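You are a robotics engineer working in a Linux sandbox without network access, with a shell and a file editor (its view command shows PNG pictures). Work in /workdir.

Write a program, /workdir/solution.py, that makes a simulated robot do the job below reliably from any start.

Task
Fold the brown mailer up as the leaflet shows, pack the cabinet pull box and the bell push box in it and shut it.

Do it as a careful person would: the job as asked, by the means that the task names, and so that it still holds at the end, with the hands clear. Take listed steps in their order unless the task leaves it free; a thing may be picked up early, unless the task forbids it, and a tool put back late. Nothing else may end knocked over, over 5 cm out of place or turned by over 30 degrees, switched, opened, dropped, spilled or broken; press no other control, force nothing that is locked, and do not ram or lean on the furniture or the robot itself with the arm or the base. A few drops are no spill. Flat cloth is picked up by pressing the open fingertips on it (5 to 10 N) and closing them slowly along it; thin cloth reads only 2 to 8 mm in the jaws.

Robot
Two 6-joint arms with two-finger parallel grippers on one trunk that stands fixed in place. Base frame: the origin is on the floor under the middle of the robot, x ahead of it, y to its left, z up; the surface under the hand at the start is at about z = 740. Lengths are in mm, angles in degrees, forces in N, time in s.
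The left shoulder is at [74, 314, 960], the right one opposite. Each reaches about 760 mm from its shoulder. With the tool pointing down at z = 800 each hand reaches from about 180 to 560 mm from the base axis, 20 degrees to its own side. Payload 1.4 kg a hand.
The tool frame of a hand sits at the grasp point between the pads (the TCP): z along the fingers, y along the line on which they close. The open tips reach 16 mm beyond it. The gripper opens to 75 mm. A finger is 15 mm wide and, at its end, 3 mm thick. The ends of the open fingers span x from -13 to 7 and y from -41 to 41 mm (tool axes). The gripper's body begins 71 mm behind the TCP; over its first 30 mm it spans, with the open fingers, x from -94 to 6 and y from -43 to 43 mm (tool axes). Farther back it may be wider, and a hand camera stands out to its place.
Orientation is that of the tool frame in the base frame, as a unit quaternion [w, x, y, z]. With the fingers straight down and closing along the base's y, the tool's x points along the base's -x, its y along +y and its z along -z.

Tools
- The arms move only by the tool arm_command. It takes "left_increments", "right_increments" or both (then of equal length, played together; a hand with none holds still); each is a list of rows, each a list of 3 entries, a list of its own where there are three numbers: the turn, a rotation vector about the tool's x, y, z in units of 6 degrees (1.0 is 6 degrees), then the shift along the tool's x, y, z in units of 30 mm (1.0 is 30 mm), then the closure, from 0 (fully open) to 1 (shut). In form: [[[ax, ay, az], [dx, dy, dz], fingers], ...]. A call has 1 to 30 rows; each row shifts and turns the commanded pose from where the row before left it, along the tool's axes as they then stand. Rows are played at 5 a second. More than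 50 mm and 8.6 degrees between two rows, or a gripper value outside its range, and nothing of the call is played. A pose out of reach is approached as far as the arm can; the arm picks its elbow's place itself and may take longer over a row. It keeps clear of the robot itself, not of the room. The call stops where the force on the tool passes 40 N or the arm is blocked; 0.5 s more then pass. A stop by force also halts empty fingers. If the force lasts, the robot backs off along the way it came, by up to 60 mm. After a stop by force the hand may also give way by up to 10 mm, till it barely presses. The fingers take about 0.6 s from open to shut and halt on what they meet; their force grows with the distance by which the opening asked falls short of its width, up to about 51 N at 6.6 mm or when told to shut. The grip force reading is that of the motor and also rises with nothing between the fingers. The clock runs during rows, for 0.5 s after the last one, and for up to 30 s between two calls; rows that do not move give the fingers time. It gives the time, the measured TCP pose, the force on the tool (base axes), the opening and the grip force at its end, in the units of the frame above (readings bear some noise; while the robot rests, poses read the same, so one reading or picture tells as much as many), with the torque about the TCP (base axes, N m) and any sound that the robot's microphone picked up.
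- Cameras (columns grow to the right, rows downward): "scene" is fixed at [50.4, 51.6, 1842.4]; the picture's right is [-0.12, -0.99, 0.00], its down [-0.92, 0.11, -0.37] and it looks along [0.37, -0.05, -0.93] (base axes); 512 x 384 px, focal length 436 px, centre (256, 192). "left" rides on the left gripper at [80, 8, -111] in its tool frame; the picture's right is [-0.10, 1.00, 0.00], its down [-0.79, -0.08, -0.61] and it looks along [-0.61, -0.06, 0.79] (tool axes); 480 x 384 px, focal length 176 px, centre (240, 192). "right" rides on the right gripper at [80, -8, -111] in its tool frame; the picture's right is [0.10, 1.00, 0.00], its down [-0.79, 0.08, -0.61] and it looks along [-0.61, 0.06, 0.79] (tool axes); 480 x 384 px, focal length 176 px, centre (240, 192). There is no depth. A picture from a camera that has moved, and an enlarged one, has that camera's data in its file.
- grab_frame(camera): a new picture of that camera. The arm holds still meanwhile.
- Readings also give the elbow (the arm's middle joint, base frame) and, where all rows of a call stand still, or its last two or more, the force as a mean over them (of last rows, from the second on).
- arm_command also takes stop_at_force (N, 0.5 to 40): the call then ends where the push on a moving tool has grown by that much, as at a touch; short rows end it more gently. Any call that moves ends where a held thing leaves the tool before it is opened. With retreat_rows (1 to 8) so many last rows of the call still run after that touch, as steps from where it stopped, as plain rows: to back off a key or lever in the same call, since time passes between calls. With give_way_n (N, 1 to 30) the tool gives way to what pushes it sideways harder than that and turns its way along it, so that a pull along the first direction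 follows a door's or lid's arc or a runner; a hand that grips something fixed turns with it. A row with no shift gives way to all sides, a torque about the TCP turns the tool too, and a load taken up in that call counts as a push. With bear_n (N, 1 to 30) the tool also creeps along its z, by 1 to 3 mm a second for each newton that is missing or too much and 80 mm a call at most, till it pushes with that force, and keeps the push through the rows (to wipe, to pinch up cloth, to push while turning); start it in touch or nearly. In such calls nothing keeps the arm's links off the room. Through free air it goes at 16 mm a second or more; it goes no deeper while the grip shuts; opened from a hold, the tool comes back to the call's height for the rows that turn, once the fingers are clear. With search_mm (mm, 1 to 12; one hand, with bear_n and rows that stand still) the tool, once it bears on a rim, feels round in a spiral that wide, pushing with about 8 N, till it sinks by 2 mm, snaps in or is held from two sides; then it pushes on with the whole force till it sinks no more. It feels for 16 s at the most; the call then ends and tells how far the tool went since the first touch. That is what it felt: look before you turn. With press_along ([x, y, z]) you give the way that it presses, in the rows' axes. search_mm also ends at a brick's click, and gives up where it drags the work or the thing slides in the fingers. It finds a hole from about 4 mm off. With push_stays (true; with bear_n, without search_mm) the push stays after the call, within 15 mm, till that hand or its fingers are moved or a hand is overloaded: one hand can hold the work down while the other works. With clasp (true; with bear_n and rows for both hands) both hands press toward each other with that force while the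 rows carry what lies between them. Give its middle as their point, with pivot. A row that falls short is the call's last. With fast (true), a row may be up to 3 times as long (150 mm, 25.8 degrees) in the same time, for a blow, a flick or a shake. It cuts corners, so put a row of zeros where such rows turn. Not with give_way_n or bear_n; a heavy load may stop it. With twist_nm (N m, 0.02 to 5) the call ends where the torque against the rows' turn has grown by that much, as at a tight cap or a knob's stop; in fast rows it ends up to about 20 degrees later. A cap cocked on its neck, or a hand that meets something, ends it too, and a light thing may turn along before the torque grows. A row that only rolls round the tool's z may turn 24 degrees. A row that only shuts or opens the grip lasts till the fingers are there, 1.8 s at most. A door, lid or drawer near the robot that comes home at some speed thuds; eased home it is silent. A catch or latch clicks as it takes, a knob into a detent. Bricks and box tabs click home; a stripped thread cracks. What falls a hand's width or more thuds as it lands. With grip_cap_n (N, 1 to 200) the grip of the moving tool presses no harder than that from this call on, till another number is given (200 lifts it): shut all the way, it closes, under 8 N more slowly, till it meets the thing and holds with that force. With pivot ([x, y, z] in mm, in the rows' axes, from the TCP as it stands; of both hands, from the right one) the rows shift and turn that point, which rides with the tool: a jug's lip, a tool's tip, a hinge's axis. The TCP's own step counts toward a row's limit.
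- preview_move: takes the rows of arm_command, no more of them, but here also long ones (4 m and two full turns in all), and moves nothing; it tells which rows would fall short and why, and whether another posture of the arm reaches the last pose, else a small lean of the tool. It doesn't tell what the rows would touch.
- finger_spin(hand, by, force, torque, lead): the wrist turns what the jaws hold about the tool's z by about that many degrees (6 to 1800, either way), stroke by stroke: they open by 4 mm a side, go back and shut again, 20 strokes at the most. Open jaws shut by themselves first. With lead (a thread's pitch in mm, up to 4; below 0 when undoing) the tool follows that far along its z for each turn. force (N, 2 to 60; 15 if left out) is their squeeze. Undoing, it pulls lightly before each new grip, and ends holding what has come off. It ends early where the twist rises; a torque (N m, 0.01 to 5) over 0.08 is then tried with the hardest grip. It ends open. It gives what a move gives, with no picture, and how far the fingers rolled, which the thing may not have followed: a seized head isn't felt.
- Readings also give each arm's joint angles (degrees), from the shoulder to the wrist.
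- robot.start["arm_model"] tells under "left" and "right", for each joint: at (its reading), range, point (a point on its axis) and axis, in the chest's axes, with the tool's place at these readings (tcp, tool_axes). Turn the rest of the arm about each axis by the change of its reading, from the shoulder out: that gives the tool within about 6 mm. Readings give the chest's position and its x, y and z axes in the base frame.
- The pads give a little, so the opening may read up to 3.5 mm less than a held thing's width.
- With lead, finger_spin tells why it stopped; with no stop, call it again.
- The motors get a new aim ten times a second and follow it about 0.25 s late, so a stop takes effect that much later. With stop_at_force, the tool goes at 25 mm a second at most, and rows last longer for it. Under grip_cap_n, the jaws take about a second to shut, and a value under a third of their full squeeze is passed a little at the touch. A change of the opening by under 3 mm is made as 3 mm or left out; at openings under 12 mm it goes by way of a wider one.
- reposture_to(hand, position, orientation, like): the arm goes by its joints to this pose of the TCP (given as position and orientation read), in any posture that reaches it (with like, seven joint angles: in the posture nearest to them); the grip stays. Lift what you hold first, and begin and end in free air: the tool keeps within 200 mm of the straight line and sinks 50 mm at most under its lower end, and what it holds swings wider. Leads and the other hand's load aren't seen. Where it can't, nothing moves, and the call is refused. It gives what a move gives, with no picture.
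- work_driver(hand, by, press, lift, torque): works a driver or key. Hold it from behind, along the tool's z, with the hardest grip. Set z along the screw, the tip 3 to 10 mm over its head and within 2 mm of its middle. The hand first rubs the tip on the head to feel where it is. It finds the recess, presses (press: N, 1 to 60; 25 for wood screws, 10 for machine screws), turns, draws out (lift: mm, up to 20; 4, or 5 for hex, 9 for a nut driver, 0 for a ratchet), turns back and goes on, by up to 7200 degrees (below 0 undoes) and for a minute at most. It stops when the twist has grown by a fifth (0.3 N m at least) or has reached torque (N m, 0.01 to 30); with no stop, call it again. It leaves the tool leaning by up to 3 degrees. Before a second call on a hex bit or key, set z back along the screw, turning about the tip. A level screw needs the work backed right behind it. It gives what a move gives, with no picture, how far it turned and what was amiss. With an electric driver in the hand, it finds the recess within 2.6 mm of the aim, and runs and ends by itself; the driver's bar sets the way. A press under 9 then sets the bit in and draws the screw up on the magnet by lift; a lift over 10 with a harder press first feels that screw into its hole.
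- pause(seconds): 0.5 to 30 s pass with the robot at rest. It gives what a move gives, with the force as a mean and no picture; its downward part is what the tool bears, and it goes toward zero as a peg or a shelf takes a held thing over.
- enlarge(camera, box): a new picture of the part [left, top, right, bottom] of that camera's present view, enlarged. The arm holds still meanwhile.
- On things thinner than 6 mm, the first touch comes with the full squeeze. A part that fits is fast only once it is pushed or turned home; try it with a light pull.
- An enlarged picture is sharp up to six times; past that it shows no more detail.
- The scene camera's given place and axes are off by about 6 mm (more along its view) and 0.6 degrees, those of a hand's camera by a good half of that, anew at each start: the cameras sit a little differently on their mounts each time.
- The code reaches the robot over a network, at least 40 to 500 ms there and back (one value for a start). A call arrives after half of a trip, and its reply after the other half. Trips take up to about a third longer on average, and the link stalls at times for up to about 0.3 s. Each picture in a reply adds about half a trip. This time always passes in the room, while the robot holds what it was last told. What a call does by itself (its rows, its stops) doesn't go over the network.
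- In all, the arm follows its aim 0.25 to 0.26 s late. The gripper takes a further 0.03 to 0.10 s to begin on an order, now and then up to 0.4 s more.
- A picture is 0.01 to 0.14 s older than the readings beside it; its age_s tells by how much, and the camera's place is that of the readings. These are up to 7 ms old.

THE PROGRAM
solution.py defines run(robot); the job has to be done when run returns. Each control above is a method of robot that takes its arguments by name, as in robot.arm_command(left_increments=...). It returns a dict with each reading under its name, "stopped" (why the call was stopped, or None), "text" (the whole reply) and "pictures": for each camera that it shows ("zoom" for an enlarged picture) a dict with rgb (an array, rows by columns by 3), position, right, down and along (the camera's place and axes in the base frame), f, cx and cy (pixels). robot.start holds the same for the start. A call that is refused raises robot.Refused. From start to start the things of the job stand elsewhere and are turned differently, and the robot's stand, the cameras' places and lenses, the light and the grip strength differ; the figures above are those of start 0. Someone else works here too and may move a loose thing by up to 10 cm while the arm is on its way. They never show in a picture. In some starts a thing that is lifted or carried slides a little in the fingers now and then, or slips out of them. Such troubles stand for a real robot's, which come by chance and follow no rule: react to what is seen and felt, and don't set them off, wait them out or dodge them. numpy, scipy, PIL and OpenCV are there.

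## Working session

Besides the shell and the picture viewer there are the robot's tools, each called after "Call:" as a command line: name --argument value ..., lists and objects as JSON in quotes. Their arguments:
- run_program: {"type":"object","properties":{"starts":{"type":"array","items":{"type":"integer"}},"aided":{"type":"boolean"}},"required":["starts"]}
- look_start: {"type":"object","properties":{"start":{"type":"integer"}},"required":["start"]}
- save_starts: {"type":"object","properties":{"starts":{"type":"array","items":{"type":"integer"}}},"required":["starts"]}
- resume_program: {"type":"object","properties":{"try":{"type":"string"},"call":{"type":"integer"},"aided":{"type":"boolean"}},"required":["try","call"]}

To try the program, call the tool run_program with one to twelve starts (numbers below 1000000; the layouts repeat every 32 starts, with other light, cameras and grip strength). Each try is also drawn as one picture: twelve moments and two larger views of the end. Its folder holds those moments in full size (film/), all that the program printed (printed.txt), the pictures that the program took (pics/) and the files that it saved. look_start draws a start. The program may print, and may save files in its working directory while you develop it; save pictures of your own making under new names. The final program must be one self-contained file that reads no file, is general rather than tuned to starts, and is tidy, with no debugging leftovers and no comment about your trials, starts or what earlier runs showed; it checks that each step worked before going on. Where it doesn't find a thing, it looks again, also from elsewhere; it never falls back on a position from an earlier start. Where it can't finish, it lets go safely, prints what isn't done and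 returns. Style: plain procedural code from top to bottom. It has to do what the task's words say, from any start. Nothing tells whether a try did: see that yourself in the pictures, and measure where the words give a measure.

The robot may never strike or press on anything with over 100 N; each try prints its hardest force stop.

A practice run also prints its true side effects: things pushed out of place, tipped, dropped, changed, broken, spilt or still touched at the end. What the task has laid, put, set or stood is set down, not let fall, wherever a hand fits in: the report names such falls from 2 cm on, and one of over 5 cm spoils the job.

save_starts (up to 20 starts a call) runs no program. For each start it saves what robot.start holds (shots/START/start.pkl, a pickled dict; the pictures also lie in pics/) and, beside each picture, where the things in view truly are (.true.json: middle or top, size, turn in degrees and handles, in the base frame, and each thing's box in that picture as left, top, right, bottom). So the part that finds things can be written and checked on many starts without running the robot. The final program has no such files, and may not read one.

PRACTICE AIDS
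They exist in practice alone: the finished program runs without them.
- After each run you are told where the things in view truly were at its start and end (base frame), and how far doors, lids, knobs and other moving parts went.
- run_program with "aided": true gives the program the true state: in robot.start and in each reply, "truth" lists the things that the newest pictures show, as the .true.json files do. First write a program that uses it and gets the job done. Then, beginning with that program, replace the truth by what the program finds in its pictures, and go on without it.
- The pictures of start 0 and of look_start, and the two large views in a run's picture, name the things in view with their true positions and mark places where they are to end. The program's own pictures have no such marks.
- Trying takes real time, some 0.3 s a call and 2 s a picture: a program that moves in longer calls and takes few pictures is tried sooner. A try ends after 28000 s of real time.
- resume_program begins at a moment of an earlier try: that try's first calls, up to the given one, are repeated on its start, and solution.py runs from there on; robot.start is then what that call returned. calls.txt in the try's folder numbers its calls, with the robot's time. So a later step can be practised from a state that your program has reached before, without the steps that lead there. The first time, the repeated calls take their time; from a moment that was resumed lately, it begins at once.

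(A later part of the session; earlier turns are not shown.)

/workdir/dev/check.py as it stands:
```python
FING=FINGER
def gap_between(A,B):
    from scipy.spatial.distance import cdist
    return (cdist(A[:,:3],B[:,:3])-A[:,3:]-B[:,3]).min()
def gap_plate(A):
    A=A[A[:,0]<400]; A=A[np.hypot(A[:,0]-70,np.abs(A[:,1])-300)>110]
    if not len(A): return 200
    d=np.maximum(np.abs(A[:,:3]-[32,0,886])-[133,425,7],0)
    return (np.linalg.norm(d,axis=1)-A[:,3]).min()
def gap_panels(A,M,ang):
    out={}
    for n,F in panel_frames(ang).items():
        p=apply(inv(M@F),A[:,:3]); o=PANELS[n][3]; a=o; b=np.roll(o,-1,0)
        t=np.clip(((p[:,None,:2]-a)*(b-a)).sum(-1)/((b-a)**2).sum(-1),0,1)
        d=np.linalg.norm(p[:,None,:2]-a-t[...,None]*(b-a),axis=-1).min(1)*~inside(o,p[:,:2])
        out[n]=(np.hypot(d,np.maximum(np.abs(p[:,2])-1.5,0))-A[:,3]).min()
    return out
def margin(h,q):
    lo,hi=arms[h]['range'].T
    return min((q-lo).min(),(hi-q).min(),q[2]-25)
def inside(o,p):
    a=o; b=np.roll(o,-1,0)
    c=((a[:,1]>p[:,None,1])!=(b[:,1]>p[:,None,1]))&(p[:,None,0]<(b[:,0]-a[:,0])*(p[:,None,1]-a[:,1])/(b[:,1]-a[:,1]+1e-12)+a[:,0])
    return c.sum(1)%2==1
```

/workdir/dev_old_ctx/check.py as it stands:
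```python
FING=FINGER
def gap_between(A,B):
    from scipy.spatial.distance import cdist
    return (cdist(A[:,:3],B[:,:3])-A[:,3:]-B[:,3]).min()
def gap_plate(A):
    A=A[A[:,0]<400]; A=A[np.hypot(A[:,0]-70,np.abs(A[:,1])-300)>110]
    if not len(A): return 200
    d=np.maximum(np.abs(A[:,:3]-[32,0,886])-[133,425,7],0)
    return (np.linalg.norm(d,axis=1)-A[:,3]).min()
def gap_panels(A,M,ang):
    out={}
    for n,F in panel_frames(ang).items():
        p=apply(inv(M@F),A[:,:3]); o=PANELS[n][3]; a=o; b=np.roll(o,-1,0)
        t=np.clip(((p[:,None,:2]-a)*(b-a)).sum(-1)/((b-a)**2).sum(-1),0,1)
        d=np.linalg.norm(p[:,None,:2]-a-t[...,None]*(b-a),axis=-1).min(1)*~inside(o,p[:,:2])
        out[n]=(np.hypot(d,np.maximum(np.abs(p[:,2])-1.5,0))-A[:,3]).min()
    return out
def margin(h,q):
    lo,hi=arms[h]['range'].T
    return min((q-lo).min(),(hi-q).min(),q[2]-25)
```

```bash
cd /workdir/dev; sed -n 335,366p job.py; cat ../t.py
```

```text
    bear = lambda share: heel * [1, share * SIDE[hand], 1]
    approach(hand, place(-4, 60), 1 - gap / 75)
    move({hand: place(-4, 5)}, step=15, rest=2)
    settle(hand)
    arms[hand]['tip'] = bear(0)
    move({hand: place(-4, -1)}, step=3)
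    move({hand: place(-4, -2)}, push={hand: -8 * UP}, rest=1)
    show(hand, 'touch')
    arms[hand]['tip'] = bear(0.4)
    move({hand: place(-4, -3)}, push={hand: -18 * UP}, rest=1)
    move({hand: aim(hand)}, grip=1, rest=6, grip_cap_n=12)
    show(hand, 'edge')
    arms[hand]['tip'] = bear(1)
    if last[hand + '_finger_gap'] < length - 14:
        raise Hitch(f'the edge of the {panel} was missed')
    move({hand: place(top, -2)}, turn=3, rest=1)
    folds[panel] = 18
    show(hand, 'prised')
    move({hand: aim(hand)}, grip=0, rest=2)
    ease(hand)
    move({hand: place(top / 2, 60)}, step=15)


def slide_under(hand, R, start, end):
    """Sets the shut fingers down beside a bent panel and slides them under its edge."""
    approach(hand, at(hand, R, [*start, 32]), 1, check=False)
    move({hand: at(hand, R, [*start, 6])}, step=15, rest=1)
    settle(hand)
    move({hand: [at(hand, R, [*start, 1]), at(hand, R, [*end, 1])]}, step=6, rest=1)
    show(hand, 'under')


import sys,pickle,runpy,numpy as np,os
os.makedirs('/tmp/t',exist_ok=True); os.chdir('/tmp/t')
G=runpy.run_path('/workdir/solution.py',init_globals={'NO_TRACE':1}); g=G['run'].__globals__
exec(open('/workdir/dev/check.py').read(),g); globals().update({k:v for k,v in g.items() if not k.startswith('__')})
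class R: start=pickle.load(open('/workdir/shots/27/start.pkl','rb'))
connect(R)
def dense():
    P=[]
    for z in np.arange(15,-66,-2.):
        wide=np.interp(-z,[-15,35,52],[-4,-50,-94]); th=np.interp(-z,[-15,12,55],[2.5,6.5,22])
        P+=[(x,y,z) for x in np.linspace(wide,7,2+int((7-wide)/3)) for y in (0,th)]
    return np.array(P)
D=dense()
def fingers(T,gap=0): return apply(T,np.vstack([(D+[0,gap/2,0])*[1,s,1] for s in (1,-1)]))
```

```bash
cd /workdir; cat dry.py; ls runs | tail -20; grep -v "^    \. " runs/056_start1/trace.txt | cut -c1-220
```

```text
# kinematic dry run of solution.py with perception stubbed out: dry.py START [-v]
import sys,pickle,runpy,numpy as np,os,json,glob
from scipy.spatial.transform import Rotation as R
st=pickle.load(open(f'/workdir/shots/{sys.argv[1]}/start.pkl','rb')); TR={}
for f in glob.glob(f'/workdir/shots/{sys.argv[1]}/pics/*.true.json'):
    for t in json.load(open(f))['things']: TR[t['name']]=t
os.makedirs(f'/tmp/dry{sys.argv[1]}',exist_ok=True); os.chdir(f'/tmp/dry{sys.argv[1]}')
G=runpy.run_path('/workdir/solution.py',init_globals={'NO_TRACE':1}); g=G['run'].__globals__
exec(open('/workdir/dev/check.py').read(),g)
W=g['world']; TH=g['things']; H=g['HANDS']; step=['']
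class Robot:
    class Refused(Exception): pass
    start=st
    def __init__(s):
        s.s={k:v for k,v in st.items() if k not in('pictures','arm_model')}; s.T={}; s.n=0; s.held={h:0 for h in H}
        for h in H:
            w,x,y,z=st[h+'_orientation']; s.T[h]=g['pose'](R.from_quat([x,y,z,w]).as_matrix(),st[h+'_position'])
    def arm_command(s,**k):
        worst=[999]*5; n=max(len(k.get(h+'_increments') or []) for h in H)
        if not hasattr(s,'q'): s.q={h:g['read_joints'](h) for h in H}; s.gap={h:75 for h in H}
        TT=dict(s.T); hit={}
        for i in range(n):
            for h in H:
                if k.get(h+'_increments'):
                    a,d,f=k[h+'_increments'][i]; TT[h]=TT[h]@g['twist'](np.r_[np.array(d)*30,np.array(a)*6]); s.q[h]=g['inverse'](h,TT[h],s.q[h],False)[0]; s.gap[h]=75*(1-f)
            if i%3==0 or i==n-1:
                B={h:g['arm_balls'](h,s.q[h],s.gap[h]) for h in H}
                for h in H:
                    if k.get(h+'_increments'):
                        A=g['arm_balls'](h,s.q[h]-g['arms'][h]['lean'],s.gap[h])
                        for nm,v in TH.items():
                            if nm in('foot','face') or g['in_mailer'](nm) is None and 'aside' not in step[0] and 'pack' not in step[0]: hit[h[0]+':'+nm[:4]]=min(g['gap_to_block'](A,*v).min()-5,hit.get(h[0]+':'+nm[:4],99))
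                        A=A[:len(g['FINGER'])*2+len(g['BODY'])]; A=A[A[:,3]>0]
                        for nm,v in g['gap_panels'](A,W['M'],g['folds']).items(): hit[h[0]+':'+nm]=min(v,hit.get(h[0]+':'+nm,99))
                worst=np.minimum(worst,[g['gap_between'](B['left'],B['right']),min(map(g['gap_plate'],B.values())),g['margin']('left',s.q['left']),g['margin']('right',s.q['right']),999])
        s.n+=1
        hit={k:round(v) for k,v in hit.items() if v<0}
        fn=[f.function for f in __import__('inspect').stack(0)[2:9] if f.function not in('send','move','reach_for','f','<lambda>','see_to','do_job','run','<module>')]
        if hit: print('  !!',step[0],fn,hit)
        if worst[0]<0 or worst[1]<10 or min(worst[2:])<2: print('  !!',step[0],fn,'arms,plate,jl,jr',np.round(worst[:4]),s.q['left'].round() if worst[2]<2 else '',s.q['right'].round() if worst[3]<2 else '')
        for h in H:
            rows=k.get(h+'_increments')
            if not rows: continue
            assert len(rows)<=30
            for a,d,f in rows:
                assert np.linalg.norm(a)*6<=8.6 and np.linalg.norm(d)*30<=50 and 0<=f<=1,(a,d,f)
                s.T[h]=s.T[h]@g['twist'](np.r_[np.array(d)*30,np.array(a)*6])
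            if 'grip_cap_n' in k: s.held[h]={12:66,15:48,10:8,200:8}[k['grip_cap_n']]
            if f<1: s.held[h]=0
            q=g['arms'][h]['q']; T=g['forward'](h,q)[0]
            x,y,z,w=R.from_matrix(T[:3,:3]).as_quat(); s.s[h+'_orientation']=[w,x,y,z]; s.s[h+'_position']=list(T[:3,3]); s.s[h+'_joint angles']=list(np.insert(q,2,0)); s.s[h+'_finger_gap']=max(75*(1-f),s.held[h])
        s.s['t']=round(s.s['t']+n*.2+.7,1); return dict(s.s,pictures={},stopped=None,text='',heard='click' if k.get('grip_cap_n')==10 else None)
    def resume(s,S):
        s.s=dict(S['last']); s.T={h:S['arms'][h]['sent'] for h in H}; s.q={h:S['arms'][h]['q'] for h in H}; s.gap={h:75*(1-S['arms'][h]['grip']) for h in H}
    def reposture_to(s,**k): return dict(s.s)
    def pause(s,seconds): s.s['t']+=seconds; return dict(s.s)
tp=g['table_pose']; TRUE={n:tp(*TR[n]['centre'][:2],TR[n]['yaw'],750) for n in g['ITEMS']}
def mark(n):
    step[0]=n
    if '-v' in sys.argv: print('[',n,round(g['last']['t']))
def look(hands=H):
    g['swing']({h:g['look_pose'](h) for h in hands},grip=0,rest=2); return []
def fit_item(views,name,T,reach): TH[name]=(TRUE[name],g['ITEMS'][name][1]); return True
real={k:g[k] for k in('release','drag','find_leaflet','slide_bell_box','pick','drag_blank')}
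def pick(hand,name,*a):
    T=real['pick'](hand,name,*a); TRUE['in hand']=(name,g['inv'](T)@TRUE[name]); return T
def release(hand,gap):
    n,D=TRUE['in hand']; P=g['aim'](hand)@D; TRUE[n]=tp(*P[:2,3],g['yaw_of'](P),750); real['release'](hand,gap)
def drag(tracks,force,check):
    real['drag'](tracks,force,check)
    if len(tracks)==1:
        for h,t in tracks.items():
            n=[n for n in g['ITEMS'] if g['hand_for'](n)==h][0]; TRUE[n]=g['shifted'](TRUE[n],t[-1]-t[0])
    else:
        a,b=tracks.values(); ang=lambda v:np.degrees(np.arctan2(v[1],v[0])); Rz=g['rot'](g['UP'],ang(a[-1]-b[-1])-ang(a[0]-b[0])); W['M']=g['pose'](Rz,a[-1]-Rz@a[0])@W['M']
def slide(end):
    real['slide_bell_box'](end); n='bell push box'; TRUE[n]=W['M']@g['twist']([5,end,10,0,0,0]); fit_item(0,n,0,0)
def take_stock():
    m=TR['brown mailer']; W['M']=tp(*m['centre'][:2],m['yaw'])
    for n in g['ITEMS']: fit_item(0,n,0,0)
    L=json.load(open('/workdir/dev/leaflets.json'))[sys.argv[1]]; T=tp(*L,740)
    TH.update(foot=(T,np.array([210,97,3])),face=(T@g['twist']([0,-20,133,-29.5,0,0]),np.array([210,4,153])))
    g['survey'](); g['calibrate'](4)
def look_inside(name):
    for n in g['ITEMS']:
        if n in TH and 'packed' in W and n in W['packed']: TRUE[n]=W['M']@W['packed'][n]
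    real_inside(name)
real_inside=g['look_inside']
g.update(mark=mark,look=look,glance=lambda h:0,take=lambda *a:0,fit_item=fit_item,solve_calibration=lambda v:9,release=release,drag=drag,pick=pick,take_stock=take_stock,slide_bell_box=slide,save=lambda:0,show=lambda *a:0,where=lambda:0)
REC=[]; rmove=g['move']
def move(paths,*a,**k):
    fn=[f.function for f in __import__('inspect').stack(0)[1:6]]
    rmove(paths,*a,**k)
    for h,p in paths.items():
        for T in ([p] if isinstance(p,np.ndarray) else p): REC.append((step[0],fn,h,g['inv'](W['M'])@T,75*(1-g['arms'][h]['grip'])))
rreach=g['reach_for']
def reach_for(h,T,*a):
    rreach(h,T,*a); REC.append((step[0],[f.function for f in __import__('inspect').stack(0)[1:6]],h,g['inv'](W['M'])@T,75*(1-g['arms'][h]['grip'])))
g.update(move=move,reach_for=reach_for)
r=Robot(); G['run'](r); pickle.dump(REC,open('rec.pkl','wb')); print('dry ok, t=',r.s['t'],'calls',r.n)
043_start27
044_start27
045_start27
046_start27
047_start27
048_start27
049_start27
050_start27
051_start27
052_start27
053_start12
053_start27
053_start5
053_start8
054_start27
055_start12
056_start1
056_start19
056_start2
056_start30
   leaflet [ 811. -286.] -102 1.03
   calibration [4, 4] [0.9 1.  0.7 0.7 0.6 0.7 0.5 0.6] [array([ 0.9,  0.5, -0.7, -2. , -0.5, -1.4]), array([-0.6,  0.2, -0.3,  0.1,  1.5, -2.7])]
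   leaflet [ 765. -351.] -111 0.39
look #18 0.98 378,-72,-79 
   item cabinet pull box [667. 259. 750.] 0.24 6
   item bell push box [ 387. -489.  750.] 0.16 6
   places [(410.0, 110.0, -56), (430.0, 10.0, -90), (442.0, 10.0, -92)]
[set the cabinet pull box aside @35 t=78 cpu=14]
    cabi true [672. 264. 750.] -17.0 0 in box [-272.  355.    8.] err [7. 3. 0.] -1
    bell true [ 386. -483.  750.] -97.0 0 in box [404. -73.   8.] err [ 1. -6.  0.] 1
   park cabinet pull box 180 24 -20
   item cabinet pull box [551. 287. 750.] 0.6 1
    cabi true [548. 283. 750.] -16.0 0 in box [-315.  237.    8.] err [3. 4. 0.] -1
    bell true [ 386. -483.  750.] -97.0 0 in box [404. -73.   8.] err [ 1. -6.  0.] 1
look #22 0.98 378,-72,-79 
[set the cabinet pull box aside @53 t=114 cpu=16]
   item cabinet pull box [551. 288. 750.] 0.58 1
    cabi true [548. 283. 750.] -16.0 0 in box [-314.  237.    8.] err [3. 5. 0.] -1
    bell true [ 386. -483.  750.] -97.0 0 in box [404. -74.   8.] err [ 1. -6.  0.] 1
   park cabinet pull box 180 24 43
    cabi true [548. 283. 750.] -16.0 0 in box [-314.  237.    8.] err [-9.  6.  0.] -1
    bell true [ 386. -483.  750.] -97.0 0 in box [404. -74.   8.] err [ 1. -6.  0.] 1
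   item cabinet pull box [388. 519. 750.] 0.55 1
    cabi true [388. 515. 750.] 1.0 0 in box [-574.  126.    8.] err [0. 4. 0.] -1
    bell true [ 386. -483.  750.] -97.0 0 in box [404. -74.   8.] err [ 1. -6.  0.] 1
look #27 0.98 378,-72,-79 
[set the bell push box aside @73 t=155 cpu=17]
    cabi true [388. 515. 750.] 1.0 0 in box [-574.  126.    8.] err [0. 4. 0.] -1
    bell true [ 386. -483.  750.] -97.0 0 in box [404. -74.   8.] err [-3. -6.  0.] -1
   park bell push box 0 0 37
    cabi true [388. 515. 750.] 1.0 0 in box [-574.  126.    8.] err [0. 4. 0.] -1
    bell true [ 386. -483.  750.] -97.0 0 in box [404. -74.   8.] err [-1. -6.  0.] -1
    cabi true [388. 515. 750.] 1.0 0 in box [-574.  126.    8.] err [0. 4. 0.] -1
    bell true [ 334. -425.  750.] 0.0 0 in box [ 337. -113.    8.] err [-0. -3.  0.] 0
look #32 0.98 378,-72,-79 
[move the blank within reach @94 t=200 cpu=19]
   drag [410.  60.] -56 [-120.   92.] [135.   0.] -4
look #35 0.95 422,46,-58 
[move the blank within reach @108 t=223 cpu=26]
   drag [410. 110.] -56 [-120.   92.] [120. -92.] -30
look #38 0.96 418,110,-55 
[calibrate the arms @122 t=251 cpu=34]
   calibration [7, 7] [0.7 0.8 1.2 0.4 0.5 0.5 0.9 0.8 1.  1.1 0.8 0.7 0.7 0.5] [array([ 0.8,  0.5, -1.1, -1.8, -0.5, -1.4]), array([-0.8,  0. ,  0.2, -0.5,  1.4, -2.9])]
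look #54 0.96 418,112,-55 
[lift the wing @155 t=344 cpu=39]
look #57 0.96 418,109,-55 LW=20
[raise the front wall @170 t=384 cpu=41]
   glance left 93 97 [4.  0.1]
look #60 0.96 419,110,-55 front=3 LW=20
[raise the front wall @186 t=423 cpu=42]
   glance left 93 96 [4.4 0.1]
look #63 0.96 418,109,-55 front=20 LW=20
[raise the front wall @205 t=465 cpu=44]
   glance left 102 105 [4.3 0.1]
   !! route right -4 106 22
look #66 0.89 420,108,-54 front=96 LFE=-44 LW=19 RFE=-43
[raise the back wall @233 t=530 cpu=46]
look #69 0.76 419,100,-52 back=74 front=95 LFE=-44 LW=-3 RFE=-44
[square the mailer up @266 t=603 cpu=47]
   glance right 143 225 [7.6 0.6]
look #72 0.73 433,10,-90 back=71 front=93 LFE=-43 LW=-3 RFE=-43
[fold the right ears in @279 t=630 cpu=49]
   glance left 139 196 [4.9 0.3]
look #75 0.79 432,14,-88 back=56 front=91 LFE=-35 LW=-4 RBE=99 RFE=98
[fold the left ears in @331 t=726 cpu=51]
   glance right 155 247 [4.9 0.5]
look #78 0.82 434,7,-89 back=55 front=92 LBE=97 LFE=95 LW=-4 RBE=100 RFE=99
[lift the right side @381 t=820 cpu=53]
   glance left 143 226 [8.7 0.7]
look #81 0.80 437,12,-89 back=56 front=92 LBE=97 LFE=95 LW=-4 RBE=99 RFE=99 RO=33
[lift the left side @411 t=877 cpu=55]
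look #84 0.81 438,11,-89 back=57 front=91 LBE=97 LFE=95 LO=31 LW=-4 RBE=99 RFE=99 RO=33
[roll the right side in @442 t=935 cpu=56]
  >> heard: click, click
look #87 0.78 432,15,-89 back=88 front=91 LBE=91 LFE=96 LO=31 LW=-4 RBE=90 RFE=175 RI=92 RO=89 RT=84  ## TRUE 424,20,741,-88,0 d=1 RFE:90
[roll the left side in @493 t=1033 cpu=60]
  >> heard: click, click
  >> stopped in row 5 (left hand): the held thing left the tool; the commanded pose is now the measured one
look #90 0.81 438,14,-89 back=90 front=89 LBE=90 LFE=175 LI=84 LO=90 LT=92 LW=-3 RBE=90 RFE=175 RI=90 RO=89 RT=86  ## TRUE 429,22,741,-88,0 d=3 LFE:90 RFE:90
[pack the bell push box @546 t=1133 cpu=64]
    cabi true [389. 517. 750.] 1.0 0 in box [-504.  -43.    8.] err [-1.  2.  0.] -1
    bell true [ 336. -423.  750.] 0.0 0 in box [ 436. -106.    8.] err [-2. -6.  0.] 0
   HITCH the bell push box is not in the fingers
look #93 0.79 437,15,-89 back=90 front=89 LBE=90 LFE=175 LI=84 LO=90 LT=92 LW=-3 RBE=90 RFE=175 RI=89 RO=90 RT=87  ## TRUE 429,22,741,-88,0 d=2 LFE:90 RFE:90
[pack the bell push box @564 t=1171 cpu=68]
    cabi true [389. 517. 750.] 1.0 0 in box [-502.  -41.    8.] err [-1.  2.  0.] -1
    bell true [ 360. -378.  750.] 1.0 0 in box [392. -82.   8.] err [-3. -8.  0.] 2
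   HITCH the bell push box has been moved
look #96 0.80 437,15,-89 back=90 front=89 LBE=90 LFE=175 LI=84 LO=90 LT=92 LW=-3 RBE=90 RFE=89 RI=89 RO=90 RT=86  ## TRUE 429,22,741,-88,0 d=2 LFE:90
[pack the bell push box @574 t=1192 cpu=72]
    cabi true [389. 517. 750.] 1.0 0 in box [-502.  -41.    8.] err [-1.  2.  0.] -1
    bell true [ 360. -378.  750.] 1.0 0 in box [392. -82.   8.] err [-0. -6.  0.] 0
    cabi true [389. 517. 750.] 1.0 0 in box [-502.  -41.    8.] err [-1.  2.  0.] -1
    bell true [431.  11. 753.] 92.0 0 in box [ 4. -6. 12.] err [ 1. -2.  0.] -1
look #100 0.79 434,13,-89 back=90 front=90 LBE=90 LFE=151 LI=85 LO=90 LT=92 LW=-3 RBE=90 RFE=148 RI=68 RO=90 RT=83  ## TRUE 425,21,741,-88,0 d=3 LFE:90 RFE:90 RI:92
[make room beside it @593 t=1239 cpu=77]
   item bell push box [415.  10. 754.] 0.33 1
look #109 0.76 432,14,-89 back=90 front=90 LBE=90 LFE=159 LI=84 LO=90 LT=92 LW=-3 RBE=90 RFE=154 RI=66 RO=90 RT=84  ## TRUE 424,21,741,-88,0 d=1 LFE:90 RI:92
   item bell push box [408.  14. 750.] 0.13 7
    cabi true [389. 517. 750.] 1.0 0 in box [-503.  -37.    8.] err [-1.  2.  0.] -1
    bell true [404.  10. 753.] 88.0 0 in box [  4. -28.  12.] err [ 4.  4. -3.] -2
look #111 0.78 432,15,-89 back=90 front=90 LBE=90 LFE=153 LI=85 LO=90 LT=92 LW=-3 RBE=90 RFE=160 RI=91 RO=90 RT=85
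[pack the cabinet pull box @621 t=1293 cpu=86]
    cabi true [389. 517. 750.] 1.0 0 in box [-503.  -37.    8.] err [0. 3. 0.] -1
    bell true [404.  10. 753.] 88.0 0 in box [  4. -29.  12.] err [ 4.  4. -3.] -2
    cabi true [466.   9. 753.] -89.0 0 in box [ 6. 33. 12.] err [ 2. -3.  0.] -1
    bell true [403.   7. 753.] 89.0 0 in box [  7. -30.  12.] err [ 5.  7. -3.] -3
look #115 0.80 434,12,-89 back=90 front=90 LBE=161 LFE=160 LI=85 LO=90 LT=91 LW=-3 RBE=169 RFE=130 RI=66 RO=90 RT=85  ## TRUE 425,17,741,-88,0 d=1 LFE:90 RI:91 RFE:90
   item bell push box [418.   8. 754.] 0.52 1
    cabi true [466.   9. 753.] -89.0 0 in box [ 3. 32. 12.] err [ 2. -3.  0.] -1
    bell true [403.   7. 753.] 89.0 0 in box [  4. -31.  12.] err [15.  1.  0.] 0
[shut the lid @649 t=1359 cpu=90]
   HITCH the wing was missed
look #119 0.80 432,9,-89 back=92 front=90 LBE=164 LFE=155 LI=85 LO=90 LT=91 LW=11 RBE=170 RFE=88 RI=92 RO=90 RT=84  ## TRUE 423,17,741,-87,0 d=3 LFE:90
[shut the lid @682 t=1418 cpu=93]
   glance right 202 246 [4.6 0.6]
look #122 0.79 445,4,-91 back=90 front=90 LBE=151 LFE=89 LI=83 LO=91 LT=93 LW=172 RBE=89 RFE=160 RI=92 RO=96 RT=46  ## TRUE 435,14,742,-90,0 d=6 RT:88
look #123 0.74 443,5,-91 back=91 flap=42 front=90 LBE=158 LFE=89 LI=82 LO=91 LT=93 LW=173 RBE=85 RFE=159 RI=92 RO=96 RT=46 RW=100  ## TRUE 435,12,742,-90,0 d=2 RT:88
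look #124 0.73 448,-4,-88 back=90 flap=41 front=90 LBE=143 LFE=142 LI=78 LO=91 LT=96 LW=104 lid=29 RBE=84 RFE=173 RI=41 RO=95 RT=72 RW=101  ## TRUE 441,1,741,-87,0 d=0 RT:88 LFE:90 RO:90 RI:91 RFE:90
[shut the lid @755 t=1568 cpu=105]
look #127 0.87 449,-8,-87 back=91 flap=87 front=89 LBE=144 LFE=152 LI=87 LO=96 LT=100 LW=123 lid=82 RBE=86 RFE=85 RI=100 RO=97 RT=87 RW=101  ## TRUE 441,0,741,-86,0 d=3 LW:103 LFE:90 LO:90 flap:95 RO:90 RFE:90
[shut the lid @799 t=1652 cpu=109]
look #130 0.71 406,-11,-84 back=103 flap=86 front=75 LBE=144 LFE=90 LI=91 LO=93 LT=99 LW=103 lid=79 RBE=100 RFE=79 RI=58 RO=92 RT=94 RW=115  ## TRUE 386,-2,741,-83,0 d=14 RFE:90 RW:100 RI:91 lid:92 front:89
DONE
```

```bash
cd /workdir; sed -n '/lift the left side/,$p' runs/056_start30/trace.txt | cut -c1-190 | head -60; sed -n 318,336p dev/job.py
```

```text
[lift the left side @412 t=861 cpu=57]
   glance right 193 281 [9.5 0.6]
    . pinch r tip=55,-60,42 err=0,0,0 F=-0,-0,1 g=2 426,7,742,-89,0 back=62 LBE=98 LFE=94 RBE=98 RFE=100 RO=33
    . tipped r tip=56,-62,69 err=1,-2,-5 F=-1,-1,-4 g=2 423,6,755,-89,12 back=62 front=80 LBE=98 LFE=94 RBE=98 RFE=100 RO=33
    . under l tip=-221,-37,-0 err=-3,-7,-1 F=4,5,-2 g=0 422,5,756,-89,13 back=62 front=80 LBE=98 LFE=94 RBE=98 RFE=100 RO=33
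    . lean r tip=60,-63,40 err=5,-3,-2 F=-3,-0,16 g=2 423,5,742,-89,0 back=63 LBE=98 LFE=94 LI=4 LO=7 LT=4 RBE=98 RFE=100 RO=33
    . lift [25, 46, 9] l tip=-209,-33,46 err=-0,-3,-1 F=5,4,-3 g=0 423,5,742,-89,0 back=63 LBE=98 LFE=94 LI=9 LO=18 LT=10 RBE=98 RFE=100 RO=33
    . lift [50, 44, 4] l tip=-172,-33,89 err=1,-3,-1 F=6,3,-4 g=0 422,5,742,-89,0 back=63 LBE=98 LFE=94 LI=7 LO=47 LT=8 RBE=98 RFE=100 RO=33
    . lift [74, 42, 3] l tip=-127,-32,112 err=2,-2,0 F=4,2,-1 g=0 422,5,742,-89,0 back=63 LBE=98 LFE=94 LI=7 LO=72 LT=7 RBE=98 RFE=100 RO=33
    . lift [40, 46, 6] l tip=-190,-32,77 err=1,-2,1 F=-4,-4,1 g=0 422,5,742,-89,0 back=63 LBE=98 LFE=94 LO=42 RBE=98 RFE=100 RO=33
    . lift [32, 86, 16] l tip=-238,-29,80 err=1,1,1 F=-5,-4,2 g=0 422,5,742,-89,0 back=63 LBE=98 LFE=94 LO=33 RBE=98 RFE=100 RO=33
look #83 0.76 430,6,-88 back=63 front=92 LBE=99 LFE=94 LO=32 LW=-4 RBE=98 RFE=99 RO=33
[roll the right side in @444 t=920 cpu=58]
    . pinch l tip=-89,41,43 err=-0,-1,-1 F=-0,1,0 g=2 423,4,742,-89,0 back=63 LBE=99 LFE=94 LO=33 LW=-4 RBE=98 RFE=100 RO=33
    . upright l tip=-97,18,23 err=-2,-5,-6 F=4,-1,16 g=2 422,3,743,-89,1 LFE=94 LO=33 LW=-4 RBE=98 RFE=100 RO=33
    . roll [39.0, 2.0, 2.0] r tip=186,-26,78 err=-6,-4,2 F=3,-2,-3 g=31 421,3,742,-89,0 LFE=94 LO=33 LW=-4 RBE=98 RFE=100 RO=43
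    . roll [62.0, 4.0, 3.0] r tip=148,-26,106 err=-3,-4,0 F=3,-3,-3 g=49 421,3,742,-89,0 LFE=94 LO=33 LW=-4 RBE=98 RFE=100 RO=65 RT=3
    . roll [80.0, 5.0, 4.0] r tip=111,-26,113 err=-3,-4,1 F=4,-2,-2 g=64 421,3,742,-89,0 LFE=94 LO=33 LW=-4 RBE=98 RFE=100 RI=4 RO=83 RT=4
    . roll [90.0, 14.0, 9.0] r tip=81,-31,105 err=-4,-9,-4 F=-0,-4,4 g=73 421,3,742,-89,0 LFE=94 LO=33 LW=-4 RBE=98 RFE=100 RI=13 RT=16
    . roll [90.0, 42.0, 8.0] r tip=65,-31,93 err=-2,-9,-6 F=0,-2,4 g=73 421,4,742,-89,0 LFE=94 LO=33 LW=-4 RBE=98 RFE=100 RI=13 RT=43
    . roll [90.0, 72.0, 8.0] r tip=55,-29,74 err=0,-7,-5 F=-5,-2,5 g=73 421,4,741,-89,0 LFE=94 LO=33 LW=-4 RBE=98 RFE=100 RI=18 RT=66
    . roll [89.0, 97.0, 14.0] r tip=57,-23,50 err=3,-1,-5 F=-0,0,-0 g=57 421,4,741,-89,0 LFE=94 LO=33 LW=-4 RBE=98 RFE=100 RI=49 RT=71
    . roll [88.0, 98.0, 38.0] r tip=63,-23,34 err=3,-1,-3 F=-4,-1,3 g=45 421,4,741,-89,0 LFE=94 LO=33 LW=-4 RBE=97 RFE=99 RI=71 RT=72
    . roll [87.0, 97.0, 56.0] r tip=68,-23,28 err=-1,-1,0 F=-4,-1,2 g=34 421,4,741,-89,0 LFE=94 LO=33 LW=-4 RBE=95 RFE=96 RI=80 RT=72
    . roll [87.0, 95.0, 68.0] r tip=73,-23,26 err=-4,-1,0 F=-4,-3,1 g=24 421,4,742,-89,0 LFE=94 LO=33 LW=-4 RT=72
    . squeeze r tip=94,-17,12 err=-1,1,-1 F=3,4,1 g=8 421,5,741,-89,0 LFE=94 LO=33 LW=-4 RI=111 RT=69
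    . draw 6 r tip=95,-20,20 err=0,-2,-0 F=-0,-1,10 g=9 421,5,741,-89,0 LFE=94 LO=33 LW=-4 RI=114 RT=66
    . draw 11 r tip=95,-20,19 err=0,-2,-1 F=0,0,14 g=9 421,5,741,-89,0 LFE=94 LO=33 LW=-4 RI=114 RT=66
    . draw 15 r tip=96,-21,14 err=1,-3,-6 F=0,0,15 g=9 421,5,741,-89,0 LFE=94 LO=33 LW=-4 RI=113 RT=67
    . draw 19 r tip=96,-23,7 err=1,-5,-13 F=1,1,15 g=9 421,5,741,-89,0 LFE=94 LO=33 LW=-4 RI=112 RT=68
    . seat r tip=99,-14,68 err=4,-6,-3 F=0,1,17 g=4 420,5,741,-89,0 LFE=94 LO=33 LW=-4 RI=75 RO=50 RT=44
look #86 0.72 429,7,-89 back=75 front=92 LBE=93 LFE=95 LO=32 LW=-4 RBE=88 RFE=89 RI=62 RO=49 RT=48
[roll the right side in @498 t=1023 cpu=65]
    . pinch l tip=-91,35,39 err=2,2,0 F=-4,4,0 g=2 422,3,741,-90,0 back=74 LFE=94 LO=33 LW=-4 RI=68
    . upright l tip=-96,19,25 err=-1,-4,-5 F=1,-1,17 g=2 422,3,742,-90,0 LFE=94 LO=33 LW=-4 RI=68
    . roll [55.0, 41.0, 62.0] r tip=97,-24,80 err=2,-2,-1 F=1,-1,2 g=75 422,3,742,-90,0 LFE=94 LO=33 LW=-4 RI=68 RO=50 RT=41
    . roll [62.0, 41.0, 62.0] r tip=90,-25,76 err=3,-3,-4 F=0,-2,4 g=75 422,3,742,-90,0 LFE=94 LO=33 LW=-4 RI=69 RO=53 RT=41
    . roll [80.0, 41.0, 62.0] r tip=70,-26,68 err=3,-4,-5 F=-4,-1,3 g=75 422,3,742,-90,0 LFE=94 LO=33 LW=-4 RI=74 RO=54 RT=44
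    . roll [90.0, 41.0, 62.0] r tip=64,-23,63 err=8,-1,-4 F=-4,-4,8 g=75 422,3,741,-90,0 LFE=94 LO=33 LW=-4 RI=76 RO=54 RT=43
    . roll [90.0, 42.0, 62.0] r tip=63,-23,62 err=7,-1,-4 F=-3,-1,1 g=75 422,3,741,-90,0 LFE=94 LO=33 LW=-4 RI=76 RO=54 RT=43
    . roll [90.0, 72.0, 62.0] r tip=65,-22,56 err=3,-0,12 F=-4,-3,4 g=73 422,3,741,-90,0 LFE=94 LO=33 LW=-4 RI=82 RO=55 RT=36
    . roll [89.0, 97.0, 62.0] r tip=74,-17,37 err=-1,5,7 F=-1,2,0 g=65 422,3,741,-90,0 LFE=94 LO=33 LW=-4 RI=83 RO=55 RT=36
    . roll [88.0, 98.0, 62.0] r tip=77,-18,28 err=3,4,1 F=-1,1,-3 g=65 422,3,743,-90,1 LFE=94 LO=33 LW=-4 RI=94 RO=56 RT=25
    . roll [87.0, 97.0, 62.0] r tip=81,-20,23 err=7,2,-3 F=-4,-4,-1 g=65 421,2,743,-90,1 LFE=95 LO=33 LW=-4 RFE=102 RI=95 RO=58 RT=23
    . roll [87.0, 95.0, 68.0] r tip=76,-20,25 err=-1,2,-2 F=-4,-3,-2 g=65 421,2,744,-90,2 LFE=96 LO=33 LW=-4 RFE=100 RO=68 RT=22
    . squeeze r tip=94,-17,18 err=-1,1,5 F=3,4,-0 g=64 422,3,742,-89,0 LFE=94 LO=33 LW=-4 RFE=97 RI=100 RO=67 RT=17
   HITCH the right side won't close
look #89 0.75 428,11,-91 back=74 front=92 LBE=91 LFE=95 LO=31 LW=-4 RBE=93 RFE=97 RI=71 RO=50 RT=29
[roll the right side in @530 t=1088 cpu=68]
    . pinch l tip=-95,34,41 err=-1,1,2 F=-2,-1,0 g=2 420,8,742,-91,0 back=74 LFE=94 LO=32 LW=-4 RFE=97 RI=68
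    . upright l tip=-96,18,26 err=-2,-4,-3 F=-1,0,18 g=2 420,7,741,-91,0 LFE=94 LO=32 LW=-4 RFE=97 RI=68
    . roll [56.0, 29.0, 71.0] r tip=97,-23,82 err=1,-1,-2 F=2,-1,3 g=75 420,7,741,-91,0 LFE=94 LO=32 LW=-4 RFE=97 RI=68 RO=52 RT=35
    . roll [62.0, 29.0, 71.0] r tip=91,-24,80 err=2,-2,-3 F=1,-1,3 g=75 420,7,741,-91,0 LFE=94 LO=32 LW=-4 RFE=97 RI=68 RO=54 RT=38
    . roll [80.0, 29.0, 71.0] r tip=71,-23,71 err=3,-1,-4 F=-3,-3,4 g=75 420,7,741,-91,0 LFE=94 LO=32 LW=-4 RFE=97 RI=75 RO=56 RT=42
    . roll [90.0, 29.0, 71.0] r tip=63,-21,64 err=6,1,-5 F=-4,-3,6 g=75 420,7,741,-91,0 LFE=94 LO=32 LW=-4 RFE=97 RI=77 RO=56 RT=42
    . roll [90.0, 42.0, 71.0] r tip=62,-20,62 err=5,2,2 F=-6,-5,10 g=75 420,7,741,-91,0 LFE=94 LO=32 LW=-4 RFE=97 RI=81 RO=57 RT=37
    . roll [90.0, 72.0, 71.0] r tip=67,-20,56 err=1,2,15 F=-4,-3,6 g=70 420,7,741,-91,0 LFE=94 LO=32 LW=-4 RFE=94 RI=104 RO=59 RT=14
    . roll [89.0, 97.0, 71.0] r tip=78,-18,42 err=-3,4,14 F=-2,2,4 g=63 420,7,741,-91,0 LFE=94 LO=32 LW=-4 RFE=94 RI=114 RO=60 RT=3
    . roll [88.0, 98.0, 71.0] r tip=74,-17,40 err=-7,5,16 F=-4,-6,2 g=60 421,8,744,-91,2 LFE=95 LO=32 LW=-4 RBE=101 RFE=103 RI=120 RO=61 RT=-4
    . roll [87.0, 97.0, 71.0] r tip=68,-15,45 err=-13,7,23 F=-6,-11,9 g=61 423,9,749,-91,5 LFE=97 LO=32 LW=-4 RBE=144 RFE=132 RI=118 RO=66
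    look_inside('bell push box')


# ---------------------------------------------------------------- front and back wall
def crease_torque(angle, length=190):
    """N mm that a crease takes while it is being bent to that angle."""
    return (13 * min(1, angle / 15) + 0.36 * angle) * 4.0 * length / 190


def prise(hand, panel, hinge, out, length, camera, lean, top=45):
    """Bends a flat panel up a little: one finger bears behind its crease, the other lifts its edge."""
    out, hinge = np.array([*out, 0.0]), np.array([*hinge, 1.5])
    gap = min(75, length + 11)
    camera = np.array([*camera, 0.0])
    flat = rot(np.cross(UP, camera), lean) @ axes([0, 0, -1], x=camera)
    heel = np.array([7, -np.sign(flat[:, 1] @ out) * gap / 2, 15])
    place = lambda a, up=0: at(hand, rot(np.cross(out, UP), a) @ flat, hinge + (length + 5 - gap) * out + up * UP, heel)
    bear = lambda share: heel * [1, share * SIDE[hand], 1]
    approach(hand, place(-4, 60), 1 - gap / 75)
```

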